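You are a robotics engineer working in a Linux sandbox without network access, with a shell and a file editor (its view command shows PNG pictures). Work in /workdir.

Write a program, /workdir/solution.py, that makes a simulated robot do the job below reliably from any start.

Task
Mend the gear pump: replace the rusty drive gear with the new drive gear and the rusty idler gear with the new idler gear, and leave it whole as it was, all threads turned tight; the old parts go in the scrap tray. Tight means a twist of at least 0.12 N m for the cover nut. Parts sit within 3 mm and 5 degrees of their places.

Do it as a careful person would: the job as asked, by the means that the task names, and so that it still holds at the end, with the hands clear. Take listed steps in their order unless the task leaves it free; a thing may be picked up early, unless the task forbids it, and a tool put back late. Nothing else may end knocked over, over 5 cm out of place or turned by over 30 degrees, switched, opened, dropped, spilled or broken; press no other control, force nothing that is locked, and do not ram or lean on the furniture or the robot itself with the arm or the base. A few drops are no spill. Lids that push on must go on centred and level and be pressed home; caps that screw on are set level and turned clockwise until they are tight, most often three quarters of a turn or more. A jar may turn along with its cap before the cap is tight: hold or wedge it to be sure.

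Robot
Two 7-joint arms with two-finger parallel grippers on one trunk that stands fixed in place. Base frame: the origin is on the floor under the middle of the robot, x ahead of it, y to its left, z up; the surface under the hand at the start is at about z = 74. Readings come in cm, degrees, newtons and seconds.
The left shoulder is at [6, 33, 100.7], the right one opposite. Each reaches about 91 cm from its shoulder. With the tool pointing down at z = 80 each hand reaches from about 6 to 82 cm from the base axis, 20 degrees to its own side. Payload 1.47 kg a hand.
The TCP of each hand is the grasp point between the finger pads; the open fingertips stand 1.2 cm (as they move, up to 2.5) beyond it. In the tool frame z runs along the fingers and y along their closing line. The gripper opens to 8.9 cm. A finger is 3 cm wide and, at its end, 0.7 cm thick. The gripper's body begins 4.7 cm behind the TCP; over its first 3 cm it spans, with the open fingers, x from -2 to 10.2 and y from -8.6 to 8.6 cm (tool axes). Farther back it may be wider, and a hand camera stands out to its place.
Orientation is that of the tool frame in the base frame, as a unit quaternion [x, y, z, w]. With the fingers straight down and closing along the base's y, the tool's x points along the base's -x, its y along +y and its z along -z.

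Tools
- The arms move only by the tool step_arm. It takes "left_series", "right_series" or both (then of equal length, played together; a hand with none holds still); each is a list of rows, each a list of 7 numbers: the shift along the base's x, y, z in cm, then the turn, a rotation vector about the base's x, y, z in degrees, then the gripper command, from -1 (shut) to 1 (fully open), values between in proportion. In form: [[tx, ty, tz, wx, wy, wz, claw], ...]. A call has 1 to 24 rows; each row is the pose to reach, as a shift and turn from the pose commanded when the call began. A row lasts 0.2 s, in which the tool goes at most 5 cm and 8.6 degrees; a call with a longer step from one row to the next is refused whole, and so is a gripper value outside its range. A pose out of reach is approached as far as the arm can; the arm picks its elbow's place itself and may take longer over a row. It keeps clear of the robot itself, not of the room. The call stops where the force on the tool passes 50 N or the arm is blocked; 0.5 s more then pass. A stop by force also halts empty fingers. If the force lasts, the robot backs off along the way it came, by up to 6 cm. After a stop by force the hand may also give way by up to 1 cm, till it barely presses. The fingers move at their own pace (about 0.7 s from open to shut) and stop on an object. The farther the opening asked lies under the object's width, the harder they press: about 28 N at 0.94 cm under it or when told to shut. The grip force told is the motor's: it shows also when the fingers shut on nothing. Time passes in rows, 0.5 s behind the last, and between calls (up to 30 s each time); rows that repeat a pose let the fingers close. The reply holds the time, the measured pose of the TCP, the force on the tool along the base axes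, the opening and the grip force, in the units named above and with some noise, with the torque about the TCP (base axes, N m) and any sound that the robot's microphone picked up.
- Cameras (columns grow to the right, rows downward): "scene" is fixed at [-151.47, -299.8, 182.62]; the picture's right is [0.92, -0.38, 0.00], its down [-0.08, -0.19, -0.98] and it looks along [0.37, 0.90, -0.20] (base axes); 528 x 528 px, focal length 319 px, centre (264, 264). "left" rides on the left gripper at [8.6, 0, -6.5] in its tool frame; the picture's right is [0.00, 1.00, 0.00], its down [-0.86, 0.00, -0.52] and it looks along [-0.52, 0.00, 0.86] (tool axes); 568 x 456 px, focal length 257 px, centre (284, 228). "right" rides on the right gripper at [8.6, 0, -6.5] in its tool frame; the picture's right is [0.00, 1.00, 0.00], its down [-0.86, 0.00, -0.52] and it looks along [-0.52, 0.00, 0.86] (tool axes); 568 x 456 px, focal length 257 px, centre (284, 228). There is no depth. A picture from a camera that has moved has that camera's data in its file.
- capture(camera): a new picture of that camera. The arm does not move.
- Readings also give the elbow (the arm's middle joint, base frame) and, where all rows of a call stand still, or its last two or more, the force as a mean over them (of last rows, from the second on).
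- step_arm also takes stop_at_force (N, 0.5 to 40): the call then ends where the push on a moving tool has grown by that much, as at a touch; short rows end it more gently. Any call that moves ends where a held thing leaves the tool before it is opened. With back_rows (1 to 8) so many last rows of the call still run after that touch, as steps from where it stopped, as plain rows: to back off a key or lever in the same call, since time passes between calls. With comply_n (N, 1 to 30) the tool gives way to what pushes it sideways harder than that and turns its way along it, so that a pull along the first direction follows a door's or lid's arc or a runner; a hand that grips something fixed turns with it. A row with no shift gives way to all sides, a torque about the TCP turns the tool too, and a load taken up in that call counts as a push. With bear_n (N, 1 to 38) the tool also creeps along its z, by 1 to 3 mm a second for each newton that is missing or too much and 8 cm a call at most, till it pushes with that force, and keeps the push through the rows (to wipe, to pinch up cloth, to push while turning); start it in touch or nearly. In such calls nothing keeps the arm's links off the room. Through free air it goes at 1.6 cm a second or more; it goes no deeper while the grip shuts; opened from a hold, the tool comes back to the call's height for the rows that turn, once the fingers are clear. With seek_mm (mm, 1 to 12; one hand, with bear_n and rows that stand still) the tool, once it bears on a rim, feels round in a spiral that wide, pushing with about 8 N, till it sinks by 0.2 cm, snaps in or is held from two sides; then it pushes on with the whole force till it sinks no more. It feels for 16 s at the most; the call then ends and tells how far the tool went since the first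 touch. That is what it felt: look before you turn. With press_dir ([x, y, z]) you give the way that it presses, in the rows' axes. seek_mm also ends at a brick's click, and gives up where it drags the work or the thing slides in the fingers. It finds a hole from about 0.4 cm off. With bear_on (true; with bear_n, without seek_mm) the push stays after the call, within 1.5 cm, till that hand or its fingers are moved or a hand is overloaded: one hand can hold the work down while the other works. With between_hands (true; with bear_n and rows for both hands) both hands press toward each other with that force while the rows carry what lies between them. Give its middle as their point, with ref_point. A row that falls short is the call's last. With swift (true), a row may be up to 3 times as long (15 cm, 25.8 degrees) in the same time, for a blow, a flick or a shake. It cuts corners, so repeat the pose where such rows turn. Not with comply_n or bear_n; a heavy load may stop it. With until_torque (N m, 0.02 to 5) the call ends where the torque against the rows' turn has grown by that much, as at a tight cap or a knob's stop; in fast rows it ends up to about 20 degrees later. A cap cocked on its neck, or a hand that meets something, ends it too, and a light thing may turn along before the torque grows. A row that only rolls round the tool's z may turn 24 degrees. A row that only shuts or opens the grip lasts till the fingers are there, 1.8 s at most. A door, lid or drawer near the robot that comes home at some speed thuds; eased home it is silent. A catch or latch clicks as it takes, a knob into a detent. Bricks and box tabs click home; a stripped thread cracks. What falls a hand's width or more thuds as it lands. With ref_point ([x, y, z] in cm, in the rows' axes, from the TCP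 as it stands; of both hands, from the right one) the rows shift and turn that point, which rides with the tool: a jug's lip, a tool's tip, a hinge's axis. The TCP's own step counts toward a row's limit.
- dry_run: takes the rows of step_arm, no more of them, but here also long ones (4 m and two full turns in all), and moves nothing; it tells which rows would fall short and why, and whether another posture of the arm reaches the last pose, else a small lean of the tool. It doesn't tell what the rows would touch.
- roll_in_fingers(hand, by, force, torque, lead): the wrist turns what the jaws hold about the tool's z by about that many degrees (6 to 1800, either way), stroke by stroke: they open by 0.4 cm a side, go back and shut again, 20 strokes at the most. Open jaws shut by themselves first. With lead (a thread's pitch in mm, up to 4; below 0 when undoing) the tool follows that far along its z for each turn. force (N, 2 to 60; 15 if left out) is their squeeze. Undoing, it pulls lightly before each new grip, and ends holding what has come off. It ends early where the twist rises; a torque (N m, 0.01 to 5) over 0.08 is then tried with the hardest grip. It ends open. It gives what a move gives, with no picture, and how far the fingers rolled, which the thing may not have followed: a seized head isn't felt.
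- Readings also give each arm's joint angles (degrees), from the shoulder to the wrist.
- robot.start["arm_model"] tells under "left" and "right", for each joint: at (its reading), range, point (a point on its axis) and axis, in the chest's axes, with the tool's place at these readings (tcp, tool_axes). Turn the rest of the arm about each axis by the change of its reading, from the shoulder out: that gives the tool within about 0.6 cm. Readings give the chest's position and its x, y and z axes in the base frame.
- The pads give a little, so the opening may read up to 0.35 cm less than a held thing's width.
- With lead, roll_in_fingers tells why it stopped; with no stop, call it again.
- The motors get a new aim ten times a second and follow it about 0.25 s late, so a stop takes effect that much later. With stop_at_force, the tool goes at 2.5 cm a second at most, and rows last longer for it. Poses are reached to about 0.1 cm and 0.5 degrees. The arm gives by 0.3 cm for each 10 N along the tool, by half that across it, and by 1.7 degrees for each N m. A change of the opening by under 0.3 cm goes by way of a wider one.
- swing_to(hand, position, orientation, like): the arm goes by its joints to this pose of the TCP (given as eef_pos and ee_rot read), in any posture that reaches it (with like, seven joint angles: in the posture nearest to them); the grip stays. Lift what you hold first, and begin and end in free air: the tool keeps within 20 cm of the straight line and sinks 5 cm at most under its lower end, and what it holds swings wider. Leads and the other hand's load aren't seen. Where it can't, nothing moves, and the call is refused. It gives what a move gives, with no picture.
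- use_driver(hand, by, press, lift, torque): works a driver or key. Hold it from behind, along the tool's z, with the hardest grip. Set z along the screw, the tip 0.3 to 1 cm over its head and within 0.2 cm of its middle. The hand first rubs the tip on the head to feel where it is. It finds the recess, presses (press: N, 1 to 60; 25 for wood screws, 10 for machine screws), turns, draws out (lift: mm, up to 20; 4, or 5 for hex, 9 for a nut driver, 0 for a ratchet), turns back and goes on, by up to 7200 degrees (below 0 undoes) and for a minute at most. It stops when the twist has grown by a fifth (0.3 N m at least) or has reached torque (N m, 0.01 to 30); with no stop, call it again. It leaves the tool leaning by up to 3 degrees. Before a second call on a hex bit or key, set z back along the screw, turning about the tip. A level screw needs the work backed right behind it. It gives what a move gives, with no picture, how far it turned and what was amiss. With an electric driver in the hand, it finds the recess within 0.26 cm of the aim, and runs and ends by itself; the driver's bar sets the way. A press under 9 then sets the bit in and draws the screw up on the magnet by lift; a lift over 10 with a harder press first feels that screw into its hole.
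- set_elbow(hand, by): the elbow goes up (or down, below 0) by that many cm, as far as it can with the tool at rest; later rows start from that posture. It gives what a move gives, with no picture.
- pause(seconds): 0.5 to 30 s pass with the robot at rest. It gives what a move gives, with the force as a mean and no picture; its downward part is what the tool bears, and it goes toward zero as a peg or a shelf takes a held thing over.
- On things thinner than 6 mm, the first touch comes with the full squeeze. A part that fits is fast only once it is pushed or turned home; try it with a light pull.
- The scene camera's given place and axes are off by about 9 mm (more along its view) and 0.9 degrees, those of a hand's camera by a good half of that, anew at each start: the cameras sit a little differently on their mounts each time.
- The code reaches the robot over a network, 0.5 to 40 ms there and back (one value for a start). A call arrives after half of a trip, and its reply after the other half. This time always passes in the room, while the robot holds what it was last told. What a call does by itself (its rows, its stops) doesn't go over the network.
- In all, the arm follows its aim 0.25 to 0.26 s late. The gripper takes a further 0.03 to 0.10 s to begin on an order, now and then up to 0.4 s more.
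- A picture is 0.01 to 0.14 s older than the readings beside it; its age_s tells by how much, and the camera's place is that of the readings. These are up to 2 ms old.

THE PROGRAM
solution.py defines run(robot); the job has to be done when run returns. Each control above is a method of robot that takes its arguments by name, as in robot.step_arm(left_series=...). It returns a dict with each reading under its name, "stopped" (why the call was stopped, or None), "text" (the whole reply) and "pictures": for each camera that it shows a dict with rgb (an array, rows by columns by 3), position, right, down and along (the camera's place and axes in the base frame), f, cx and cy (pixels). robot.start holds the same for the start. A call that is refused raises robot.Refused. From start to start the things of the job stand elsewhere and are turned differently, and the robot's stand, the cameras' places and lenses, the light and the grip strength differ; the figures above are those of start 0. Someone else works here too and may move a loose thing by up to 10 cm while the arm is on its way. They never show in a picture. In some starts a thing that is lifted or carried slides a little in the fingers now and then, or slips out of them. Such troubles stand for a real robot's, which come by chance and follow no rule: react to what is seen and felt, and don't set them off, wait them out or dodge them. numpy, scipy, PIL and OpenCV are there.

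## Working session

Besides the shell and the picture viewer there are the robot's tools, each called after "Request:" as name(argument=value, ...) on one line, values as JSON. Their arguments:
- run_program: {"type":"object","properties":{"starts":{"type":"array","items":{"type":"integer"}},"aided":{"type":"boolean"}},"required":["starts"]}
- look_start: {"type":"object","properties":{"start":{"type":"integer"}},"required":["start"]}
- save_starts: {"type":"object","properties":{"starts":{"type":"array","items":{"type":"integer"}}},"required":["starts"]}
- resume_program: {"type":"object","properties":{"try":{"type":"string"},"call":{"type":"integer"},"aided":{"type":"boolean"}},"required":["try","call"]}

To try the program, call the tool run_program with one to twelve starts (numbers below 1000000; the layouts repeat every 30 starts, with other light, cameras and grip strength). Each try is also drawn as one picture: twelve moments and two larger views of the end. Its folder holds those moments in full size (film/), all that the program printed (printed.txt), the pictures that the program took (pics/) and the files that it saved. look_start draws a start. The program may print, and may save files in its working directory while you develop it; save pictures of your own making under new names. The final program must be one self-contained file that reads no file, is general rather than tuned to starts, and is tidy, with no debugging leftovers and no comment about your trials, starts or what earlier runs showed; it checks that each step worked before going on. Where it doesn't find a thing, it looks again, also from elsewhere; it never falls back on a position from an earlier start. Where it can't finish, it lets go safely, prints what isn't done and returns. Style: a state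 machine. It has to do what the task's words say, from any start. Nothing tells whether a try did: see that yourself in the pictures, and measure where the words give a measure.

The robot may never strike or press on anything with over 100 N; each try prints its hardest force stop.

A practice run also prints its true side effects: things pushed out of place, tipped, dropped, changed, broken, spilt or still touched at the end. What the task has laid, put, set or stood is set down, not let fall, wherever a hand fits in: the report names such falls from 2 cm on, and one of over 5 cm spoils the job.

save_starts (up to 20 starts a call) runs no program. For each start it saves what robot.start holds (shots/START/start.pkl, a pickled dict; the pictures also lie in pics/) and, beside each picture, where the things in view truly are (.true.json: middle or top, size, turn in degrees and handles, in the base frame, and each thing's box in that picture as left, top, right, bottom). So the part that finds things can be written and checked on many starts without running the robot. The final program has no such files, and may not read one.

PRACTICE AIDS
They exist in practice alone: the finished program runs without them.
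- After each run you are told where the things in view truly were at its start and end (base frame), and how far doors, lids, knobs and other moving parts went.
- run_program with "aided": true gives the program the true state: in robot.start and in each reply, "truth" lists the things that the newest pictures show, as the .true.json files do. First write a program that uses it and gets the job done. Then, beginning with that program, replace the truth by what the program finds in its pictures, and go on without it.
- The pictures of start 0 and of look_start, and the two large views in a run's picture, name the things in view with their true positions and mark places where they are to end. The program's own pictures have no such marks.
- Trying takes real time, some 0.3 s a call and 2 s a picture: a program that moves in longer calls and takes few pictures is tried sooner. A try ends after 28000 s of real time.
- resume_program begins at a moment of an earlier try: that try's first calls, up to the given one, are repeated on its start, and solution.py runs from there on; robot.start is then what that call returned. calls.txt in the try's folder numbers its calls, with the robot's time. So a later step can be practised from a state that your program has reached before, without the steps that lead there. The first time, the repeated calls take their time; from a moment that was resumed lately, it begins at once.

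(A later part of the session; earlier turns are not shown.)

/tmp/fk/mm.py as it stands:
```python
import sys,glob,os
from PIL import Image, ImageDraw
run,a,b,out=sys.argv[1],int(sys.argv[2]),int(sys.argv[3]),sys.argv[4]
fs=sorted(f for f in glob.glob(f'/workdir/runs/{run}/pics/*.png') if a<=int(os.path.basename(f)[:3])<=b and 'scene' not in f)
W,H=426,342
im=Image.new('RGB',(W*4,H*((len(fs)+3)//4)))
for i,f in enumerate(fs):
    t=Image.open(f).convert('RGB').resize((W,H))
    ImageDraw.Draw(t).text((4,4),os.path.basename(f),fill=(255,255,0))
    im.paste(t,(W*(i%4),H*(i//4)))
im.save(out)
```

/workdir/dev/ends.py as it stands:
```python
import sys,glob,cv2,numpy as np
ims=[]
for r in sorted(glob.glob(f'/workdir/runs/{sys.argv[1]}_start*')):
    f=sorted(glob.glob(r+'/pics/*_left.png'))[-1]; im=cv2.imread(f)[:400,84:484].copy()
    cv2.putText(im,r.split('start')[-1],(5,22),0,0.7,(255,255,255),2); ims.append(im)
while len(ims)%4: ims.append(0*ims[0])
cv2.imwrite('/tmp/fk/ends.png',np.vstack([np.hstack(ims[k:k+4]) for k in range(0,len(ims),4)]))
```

View /tmp/fk/m223.png

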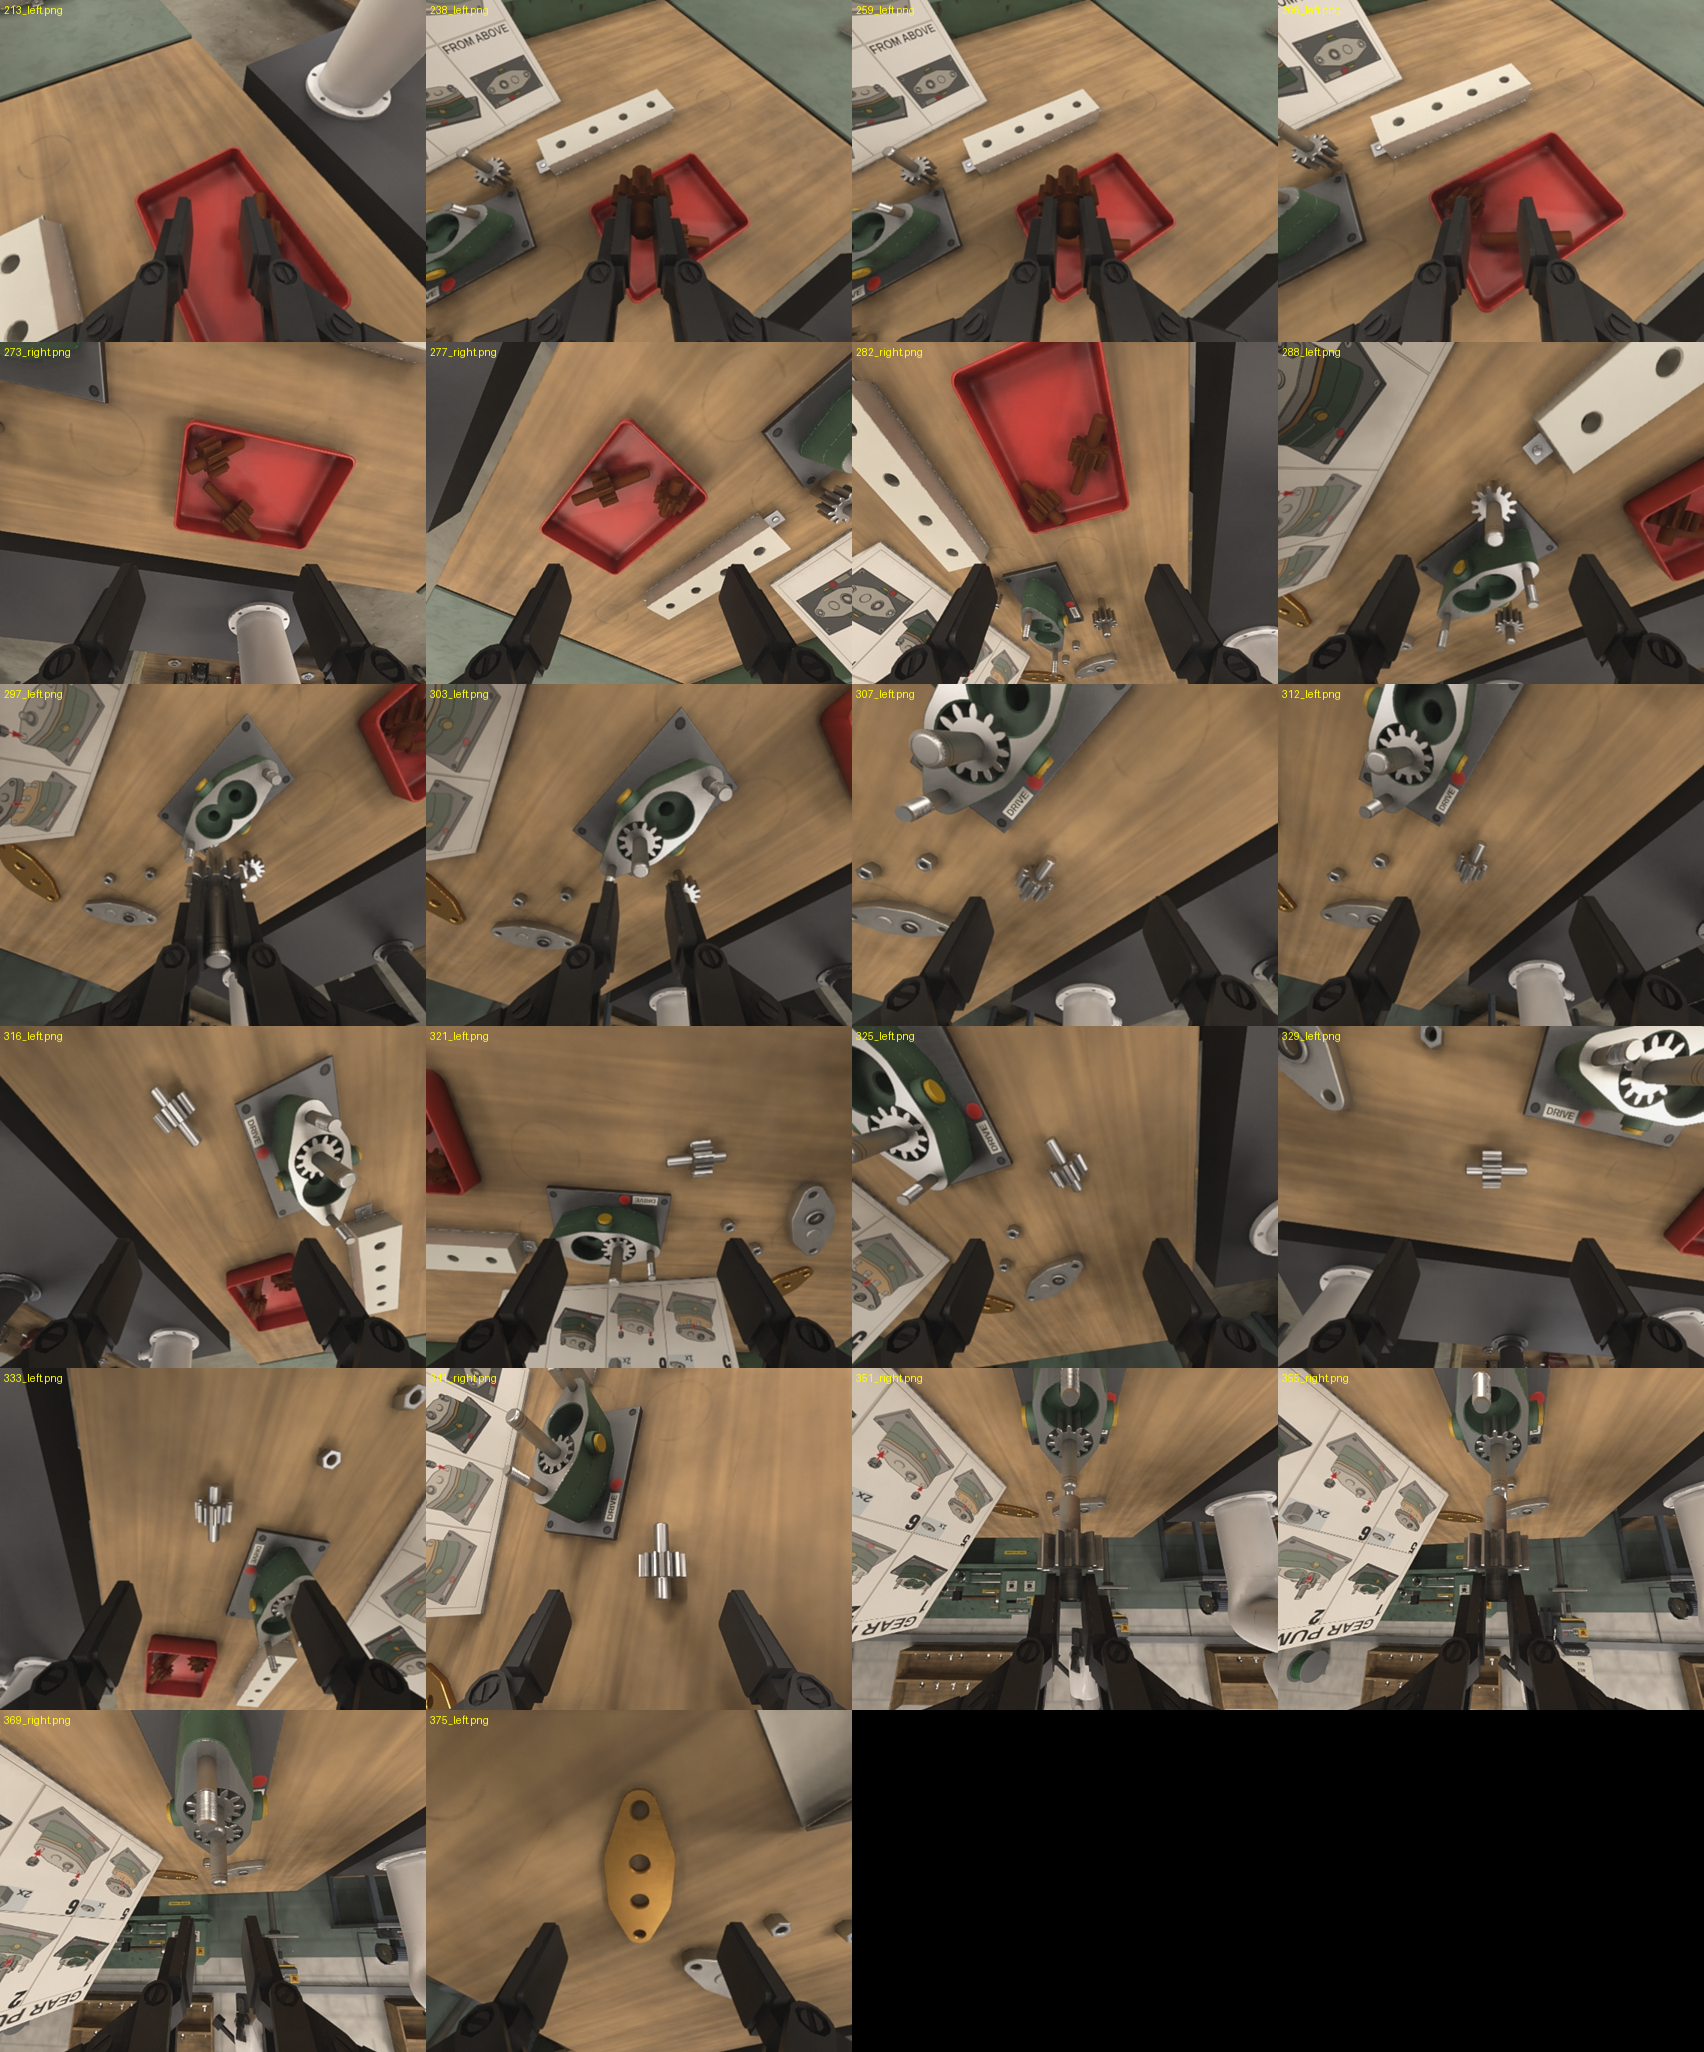

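View /tmp/fk/m218.png

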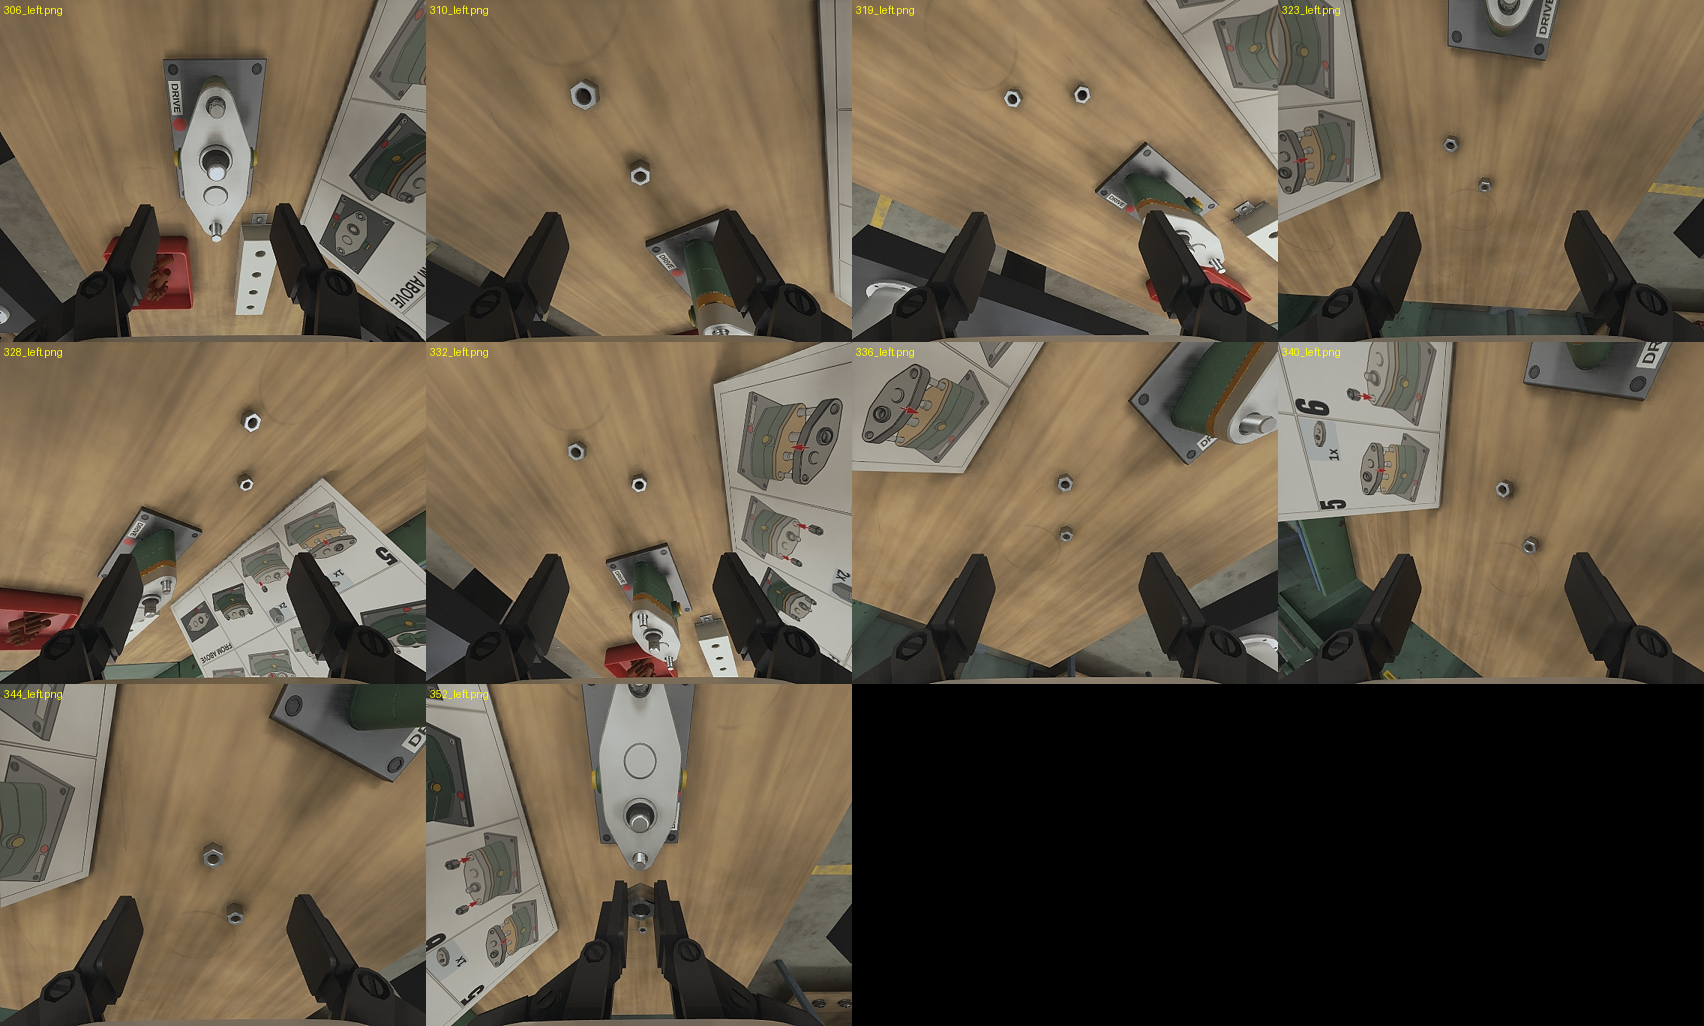

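Request:
run_program(starts=[224,225,226,227,228,229,31230,640231])

```text
start 224: the program ran to its end; ended at 683 s after 364 calls; force stops 0; side effects: none; picture: runs/049_start224/film.png
truly, at the start (base frame, cm): new drive gear middle [66.0, -17.3, 78.7], turned 58.0 degrees; new idler gear middle [39.3, 10.3, 77.4], turned 69.0 degrees; wear plate middle [51.0, 8.5, 80.9], turned -90.0 degrees; pump cover middle [51.0, 8.5, 82.4], turned -90.0 degrees; cover nut middle [51.0, 14.3, 83.7], turned -90.0 degrees; cover nut middle [51.0, 2.7, 83.7], turned -90.0 degrees; rusty drive gear middle [51.0, 10.3, 80.3], turned -90.0 degrees; scrap top [40.0, -17.5, 74.4], turned -90.0 degrees; scrap tray middle [40.0, -17.5, 75.7], turned -90.0 degrees
truly, at the end (base frame, cm): new drive gear middle [51.0, 10.4, 80.3], turned 60.0 degrees; wear plate middle [51.0, 8.5, 80.9], turned -90.0 degrees; pump cover middle [51.1, 8.6, 82.4], turned -90.0 degrees; cover nut middle [51.0, 14.3, 83.7], turned 13.0 degrees; cover nut middle [51.0, 2.7, 83.7], turned 45.0 degrees; rusty drive gear middle [39.5, -19.3, 76.5], turned -152.0 degrees; rusty idler gear middle [40.4, -13.5, 76.4], turned -99.0 degrees; scrap top [40.0, -17.5, 74.4], turned -90.0 degrees; scrap tray middle [40.0, -17.5, 75.7], turned -90.0 degrees
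The pump is mended.

start 225: the program ran to its end; ended at 731 s after 393 calls; force stops 0; side effects: none; picture: runs/049_start225/film.png
truly, at the start (base frame, cm): new drive gear middle [68.7, -1.7, 78.7], turned -141.0 degrees; new idler gear middle [54.0, -15.4, 76.4], turned -33.0 degrees; wear plate middle [56.0, 8.5, 80.9], turned -90.0 degrees; pump cover middle [56.0, 8.5, 82.4], turned -90.0 degrees; cover nut middle [56.0, 14.3, 83.7], turned -90.0 degrees; cover nut middle [56.0, 2.7, 83.7], turned -90.0 degrees; rusty drive gear middle [56.0, 10.3, 80.3], turned -90.0 degrees; scrap top [44.5, -17.5, 74.4], turned -89.0 degrees; scrap tray middle [44.5, -17.5, 75.7], turned -89.0 degrees
truly, at the end (base frame, cm): new drive gear middle [56.0, 10.3, 80.3], turned -147.0 degrees; wear plate middle [56.0, 8.6, 80.9], turned -90.0 degrees; pump cover middle [56.0, 8.5, 82.4], turned -90.0 degrees; cover nut middle [56.0, 14.3, 83.7], turned 14.0 degrees; cover nut middle [56.0, 2.7, 83.7], turned 44.0 degrees; rusty drive gear middle [46.0, -19.6, 76.5], turned -34.0 degrees; rusty idler gear middle [45.2, -13.0, 76.4], turned 31.0 degrees; scrap top [44.5, -17.5, 74.4], turned -89.0 degrees; scrap tray middle [44.5, -17.5, 75.7], turned -89.0 degrees
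The pump is mended.

start 226: the program ran to its end; ended at 720 s after 396 calls; force stops 0; side effects: none; picture: runs/049_start226/film.png
truly, at the start (base frame, cm): new drive gear middle [56.7, 3.2, 78.7], turned -122.0 degrees; new idler gear middle [38.7, -1.4, 77.4], turned -135.0 degrees; wear plate middle [46.0, 3.5, 80.9], turned -90.0 degrees; pump cover middle [46.0, 3.5, 82.4], turned -90.0 degrees; cover nut middle [46.0, 9.3, 83.7], turned -90.0 degrees; cover nut middle [46.0, -2.3, 83.7], turned -90.0 degrees; rusty drive gear middle [46.0, 5.3, 80.3], turned -90.0 degrees; scrap top [35.0, -22.5, 74.4], turned -90.0 degrees; scrap tray middle [35.0, -22.5, 75.7], turned -90.0 degrees; leaflet middle [74.1, 10.1, 87.3], turned -92.0 degrees
truly, at the end (base frame, cm): new drive gear middle [46.0, 5.3, 80.3], turned -120.0 degrees; wear plate middle [46.0, 3.5, 80.9], turned -91.0 degrees; pump cover middle [46.0, 3.5, 82.4], turned -90.0 degrees; cover nut middle [46.0, 9.3, 83.7], turned 43.0 degrees; cover nut middle [46.0, -2.3, 83.7], turned 45.0 degrees; rusty drive gear middle [37.1, -23.8, 76.3], turned 33.0 degrees; rusty idler gear middle [36.4, -18.5, 76.4], turned -167.0 degrees; scrap top [35.0, -22.5, 74.4], turned -90.0 degrees; scrap tray middle [35.0, -22.5, 75.7], turned -90.0 degrees
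In scrap: the rusty idler gear did not come to rest where it should
The pump is mended.

start 227: the program ran to its end; ended at 738 s after 392 calls; force stops 0; side effects: none; picture: runs/049_start227/film.png
truly, at the start (base frame, cm): new drive gear middle [67.7, 17.5, 78.7], turned -86.0 degrees; new idler gear middle [73.0, 4.8, 77.4], turned 104.0 degrees; wear plate middle [61.0, 3.5, 80.9], turned -90.0 degrees; pump cover middle [61.0, 3.5, 82.4], turned -90.0 degrees; cover nut middle [61.0, 9.3, 83.7], turned -90.0 degrees; cover nut middle [61.0, -2.3, 83.7], turned -90.0 degrees; rusty drive gear middle [61.0, 5.3, 80.3], turned -90.0 degrees; scrap top [50.0, -22.5, 74.4], turned -90.0 degrees; scrap tray middle [50.0, -22.5, 75.7], turned -90.0 degrees
truly, at the end (base frame, cm): new drive gear middle [61.0, 5.4, 80.3], turned -120.0 degrees; wear plate middle [61.0, 3.5, 80.9], turned -90.0 degrees; pump cover middle [61.0, 3.6, 82.4], turned -90.0 degrees; cover nut middle [61.0, 9.3, 83.7], turned -4.0 degrees; cover nut middle [61.0, -2.3, 83.7], turned 46.0 degrees; rusty drive gear middle [49.5, -24.4, 76.5], turned -151.0 degrees; rusty idler gear middle [51.4, -19.2, 76.5], turned -149.0 degrees; scrap top [50.0, -22.5, 74.4], turned -90.0 degrees; scrap tray middle [50.0, -22.5, 75.7], turned -90.0 degrees
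In mount: the wear plate slipped out of the fingers
In hunt: the left hand fell 1.0 cm and 1 degrees short (None)
The pump is mended.

start 228: the program ran to its end; ended at 768 s after 418 calls; force stops 0; side effects: none; picture: runs/049_start228/film.png
truly, at the start (base frame, cm): new drive gear middle [52.3, -18.9, 78.7], turned 111.0 degrees; new idler gear middle [67.1, -16.2, 76.1], turned 92.0 degrees; wear plate middle [51.0, 8.5, 80.9], turned -90.0 degrees; pump cover middle [51.0, 8.5, 82.4], turned -90.0 degrees; cover nut middle [51.0, 14.3, 83.7], turned -90.0 degrees; cover nut middle [51.0, 2.7, 83.7], turned -90.0 degrees; rusty drive gear middle [51.0, 10.3, 80.3], turned -90.0 degrees; scrap top [40.0, -17.5, 74.4], turned -90.0 degrees; scrap tray middle [40.0, -17.5, 75.7], turned -90.0 degrees; leaflet middle [72.5, 14.9, 87.3], turned -94.0 degrees
truly, at the end (base frame, cm): new drive gear middle [51.0, 10.3, 80.3], turned 150.0 degrees; wear plate middle [51.0, 8.5, 80.9], turned -90.0 degrees; pump cover middle [51.0, 8.5, 82.4], turned -90.0 degrees; cover nut middle [51.0, 14.3, 83.7], turned 13.0 degrees; cover nut middle [51.0, 2.7, 83.7], turned 15.0 degrees; rusty drive gear middle [39.1, -19.1, 76.5], turned -62.0 degrees; rusty idler gear middle [41.5, -14.2, 76.4], turned -152.0 degrees; scrap top [40.0, -17.5, 74.4], turned -90.0 degrees; scrap tray middle [40.0, -17.5, 75.7], turned -90.0 degrees
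In set_aside: the wear plate slipped out of the fingers
The pump is mended.

start 229: the program ran to its end; ended at 713 s after 397 calls; force stops 0; side effects: none; picture: runs/049_start229/film.png
truly, at the start (base frame, cm): new drive gear middle [70.2, 2.7, 78.7], turned -115.0 degrees; new idler gear middle [53.9, -14.0, 76.4], turned -69.0 degrees; wear plate middle [56.0, 3.5, 80.9], turned -90.0 degrees; pump cover middle [56.0, 3.5, 82.4], turned -90.0 degrees; cover nut middle [56.0, 9.3, 83.7], turned -90.0 degrees; cover nut middle [56.0, -2.3, 83.7], turned -90.0 degrees; rusty drive gear middle [56.0, 5.3, 80.3], turned -90.0 degrees; scrap top [44.5, -22.5, 74.4], turned -87.0 degrees; scrap tray middle [44.5, -22.5, 75.7], turned -87.0 degrees
truly, at the end (base frame, cm): new drive gear middle [56.0, 5.3, 80.3], turned -120.0 degrees; wear plate middle [56.0, 3.6, 80.9], turned -90.0 degrees; pump cover middle [56.0, 3.5, 82.4], turned -90.0 degrees; cover nut middle [56.0, 9.3, 83.7], turned 13.0 degrees; cover nut middle [56.0, -2.3, 83.7], turned 29.0 degrees; rusty drive gear middle [46.7, -17.6, 76.4], turned 57.0 degrees; rusty idler gear middle [45.5, -27.0, 76.4], turned -63.0 degrees; scrap top [44.5, -22.5, 74.4], turned -87.0 degrees; scrap tray middle [44.5, -22.5, 75.7], turned -87.0 degrees
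The pump is mended.

start 31230: the program ran to its end; ended at 710 s after 386 calls; force stops 0; side effects: none; picture: runs/049_start31230/film.png
truly, at the start (base frame, cm): new drive gear middle [67.2, -10.0, 78.7], turned 68.0 degrees; new idler gear middle [64.3, 8.7, 77.4], turned -139.0 degrees; wear plate middle [51.0, 3.5, 80.9], turned -90.0 degrees; pump cover middle [51.0, 3.5, 82.4], turned -90.0 degrees; cover nut middle [51.0, 9.3, 83.7], turned -90.0 degrees; cover nut middle [51.0, -2.3, 83.7], turned -90.0 degrees; rusty drive gear middle [51.0, 5.3, 80.3], turned -90.0 degrees; scrap top [40.0, -22.5, 74.4], turned -90.0 degrees; scrap tray middle [40.0, -22.5, 75.7], turned -90.0 degrees
truly, at the end (base frame, cm): new drive gear middle [51.0, 5.3, 80.3], turned 88.0 degrees; wear plate middle [51.0, 3.5, 80.9], turned -90.0 degrees; pump cover middle [51.0, 3.5, 82.4], turned -90.0 degrees; cover nut middle [51.0, 9.3, 83.7], turned -17.0 degrees; cover nut middle [51.0, -2.3, 83.7], turned 14.0 degrees; rusty drive gear middle [39.0, -24.5, 76.4], turned -136.0 degrees; rusty idler gear middle [41.3, -19.4, 76.5], turned -147.0 degrees; scrap top [40.0, -22.5, 74.4], turned -90.0 degrees; scrap tray middle [40.0, -22.5, 75.7], turned -90.0 degrees
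In pick_up: the wear plate slipped out of the fingers
The pump is mended.

start 640231: the program ran to its end; ended at 732 s after 397 calls; force stops 0; side effects: none; picture: runs/049_start640231/film.png
truly, at the start (base frame, cm): new drive gear middle [75.1, 26.7, 78.7], turned -117.0 degrees; new idler gear middle [59.2, 1.0, 76.5], turned -1.0 degrees; wear plate middle [61.0, 18.5, 80.9], turned -90.0 degrees; pump cover middle [61.0, 18.5, 82.4], turned -90.0 degrees; cover nut middle [61.0, 24.3, 83.7], turned -90.0 degrees; cover nut middle [61.0, 12.7, 83.7], turned -90.0 degrees; rusty drive gear middle [61.0, 20.3, 80.3], turned -90.0 degrees; scrap top [49.7, -7.5, 74.4], turned -88.0 degrees; scrap tray middle [49.7, -7.5, 75.7], turned -88.0 degrees
truly, at the end (base frame, cm): new drive gear middle [61.0, 20.4, 80.3], turned -120.0 degrees; wear plate middle [61.0, 18.6, 80.9], turned -90.0 degrees; pump cover middle [61.0, 18.6, 82.4], turned -90.0 degrees; cover nut middle [61.0, 24.3, 83.7], turned 11.0 degrees; cover nut middle [61.0, 12.7, 83.7], turned 15.0 degrees; rusty drive gear middle [50.2, -5.3, 76.5], turned -152.0 degrees; rusty idler gear middle [50.4, -11.1, 76.4], turned -60.0 degrees; scrap top [49.6, -7.5, 74.4], turned -88.0 degrees; turning holder middle [54.3, -78.2, 78.3], turned -90.0 degrees
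The pump is mended.
```

```bash
cd /workdir; python3 dev/ends.py 049; python3 /tmp/fk/mm.py 049_start226 200 290 /tmp/fk/m226.png; python3 /tmp/fk/mm.py 049_start227 285 370 /tmp/fk/m227.png; md5sum solution.py; for d in runs/04[6-9]_*; do cmp -s $d/solution.py solution.py || echo differs $d; done; for d in runs/04[6-9]_*; do echo "$(basename $d): $(grep -c slipped $d/printed.txt) slips | $(grep -v slipped $d/printed.txt | tr '\n' '|')"; done
```

```text
5c33f1c7919c802f03cc9d9104920671  solution.py
046_start200: 0 slips | In pick_up: the fingers shut to 0.0 cm on the cover nut, not to 1.7|In tighten: the nut is not tight on the cover|The pump is mended.|
046_start201: 0 slips | The pump is mended.|
046_start202: 0 slips | The pump is mended.|
046_start203: 0 slips | The pump is mended.|
046_start204: 0 slips | The pump is mended.|
046_start205: 0 slips | The pump is mended.|
046_start206: 0 slips | The pump is mended.|
046_start207: 0 slips | The pump is mended.|
047_start208: 0 slips | The pump is mended.|
047_start209: 0 slips | The pump is mended.|
047_start210: 0 slips | The pump is mended.|
047_start211: 0 slips | The pump is mended.|
047_start212: 0 slips | The pump is mended.|
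047_start213: 3 slips | In pick_up: the wear plate is not where it was|The pump is mended.|
047_start214: 1 slips | The pump is mended.|
047_start215: 1 slips | The pump is mended.|
048_start216: 2 slips | The pump is mended.|
048_start217: 1 slips | In pick_up: the cover nut is not where it was|The pump is mended.|
048_start218: 0 slips | In pick_up: the fingers shut to 0.0 cm on the cover nut, not to 1.7|The pump is mended.|
048_start219: 0 slips | The pump is mended.|
048_start220: 1 slips | The pump is mended.|
048_start221: 0 slips | The pump is mended.|
048_start222: 1 slips | The pump is mended.|
048_start223: 0 slips | In scrap: the rusty idler gear did not come to rest where it should|In pick_up: the new idler gear is not where it was|The pump is mended.|
049_start224: 0 slips | The pump is mended.|
049_start225: 0 slips | The pump is mended.|
049_start226: 0 slips | In scrap: the rusty idler gear did not come to rest where it should|The pump is mended.|
049_start227: 1 slips | In hunt: the left hand fell 1.0 cm and 1 degrees short (None)|The pump is mended.|
049_start228: 1 slips | The pump is mended.|
049_start229: 0 slips | The pump is mended.|
049_start31230: 1 slips | The pump is mended.|
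049_start640231: 0 slips | The pump is mended.|
```

View /tmp/fk/ends.png

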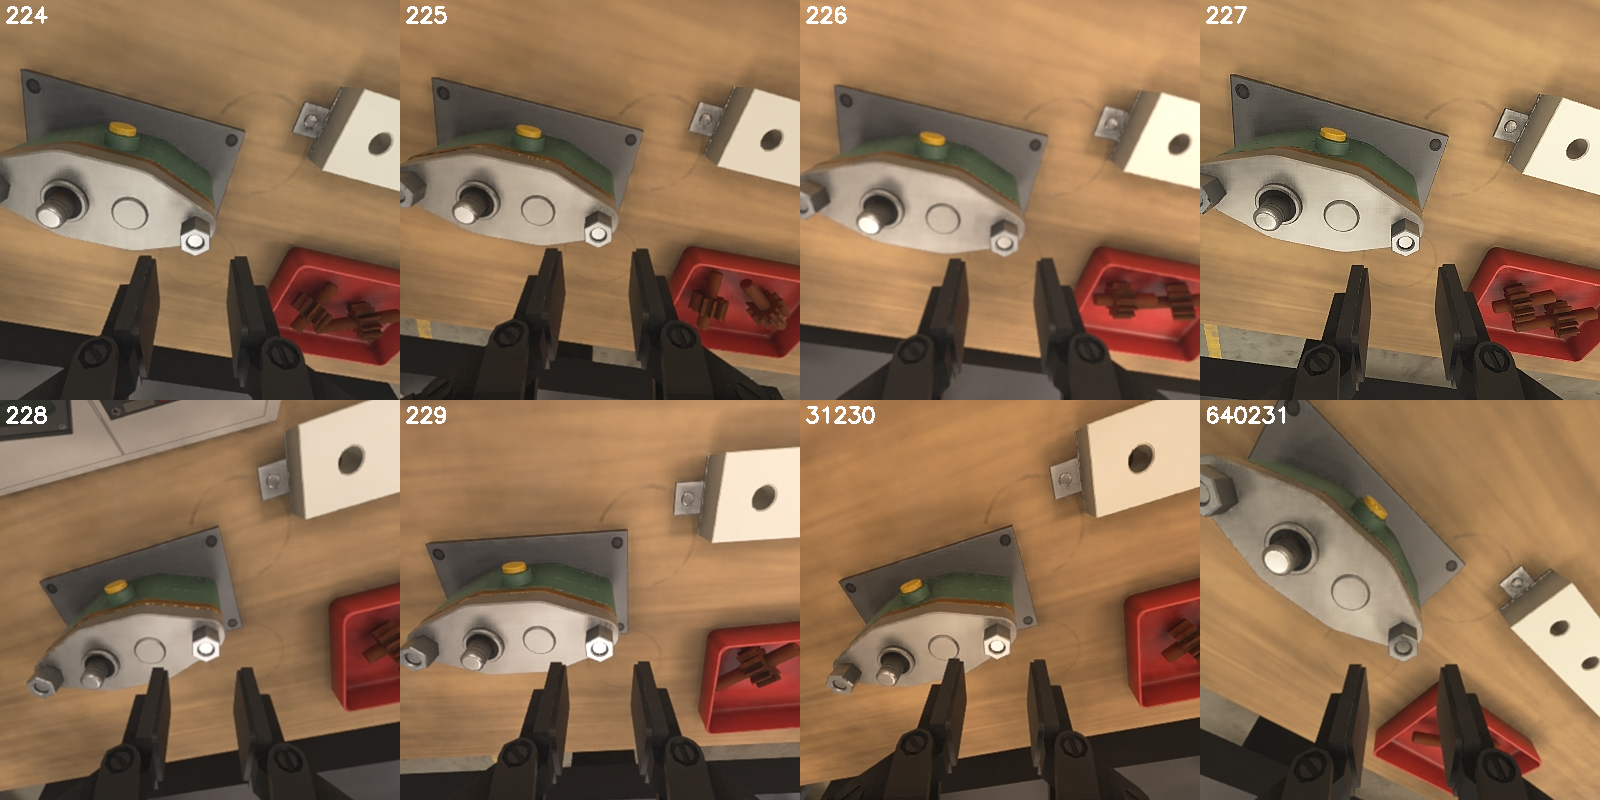

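View /tmp/fk/m227.png

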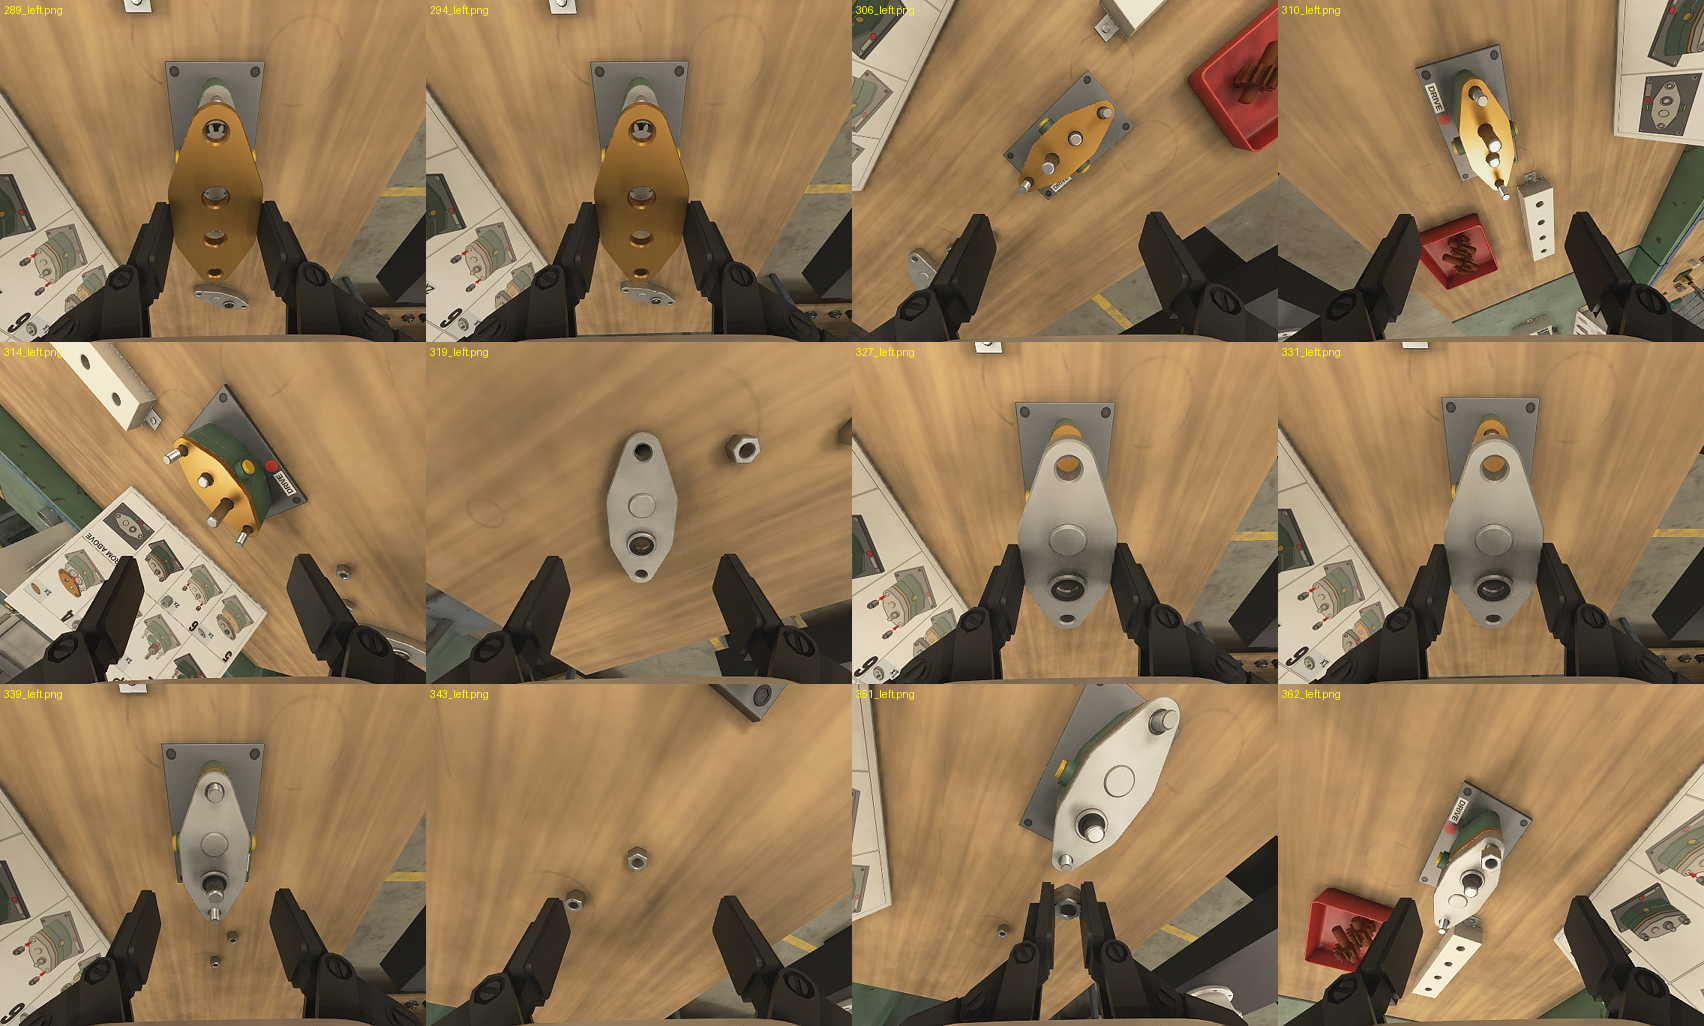

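View /tmp/fk/m226.png

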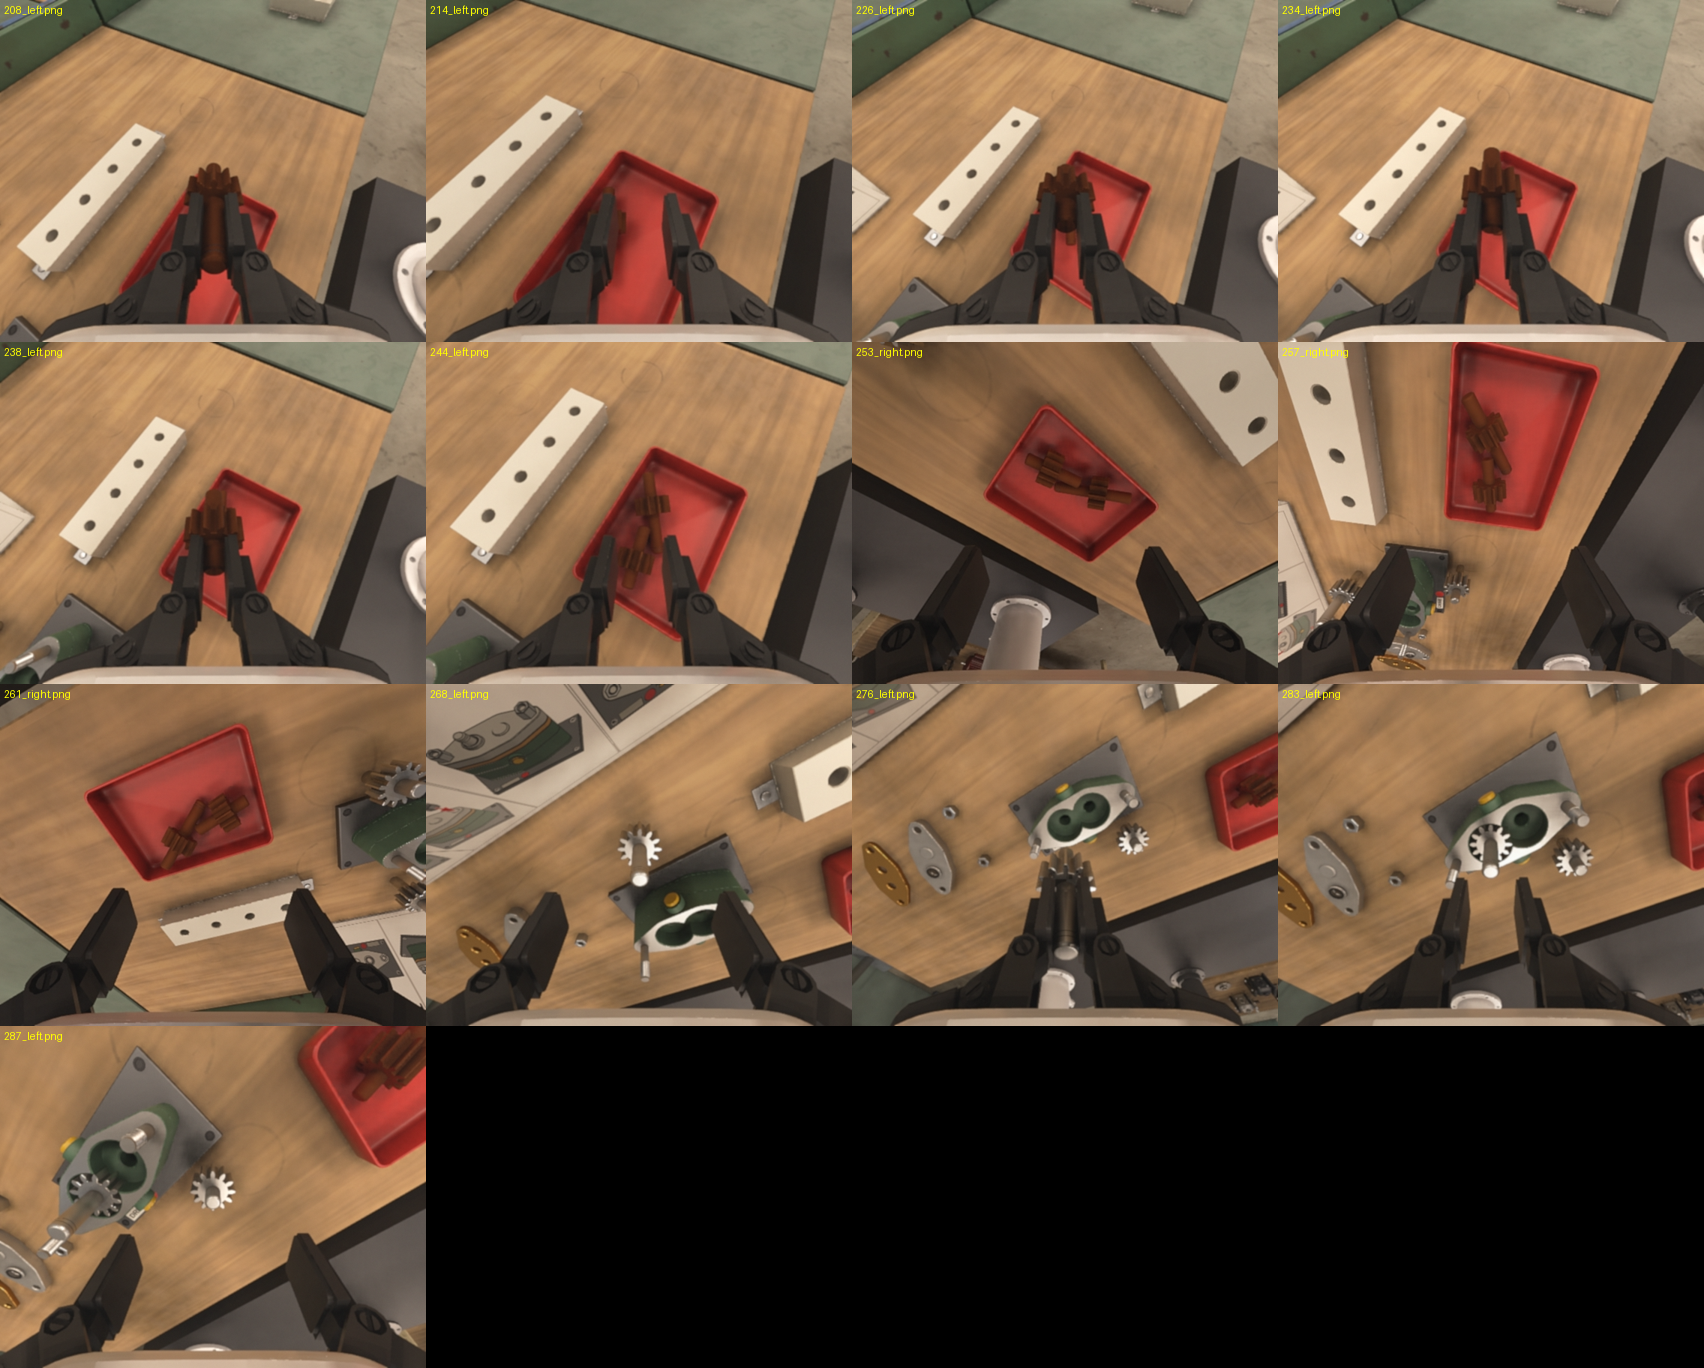

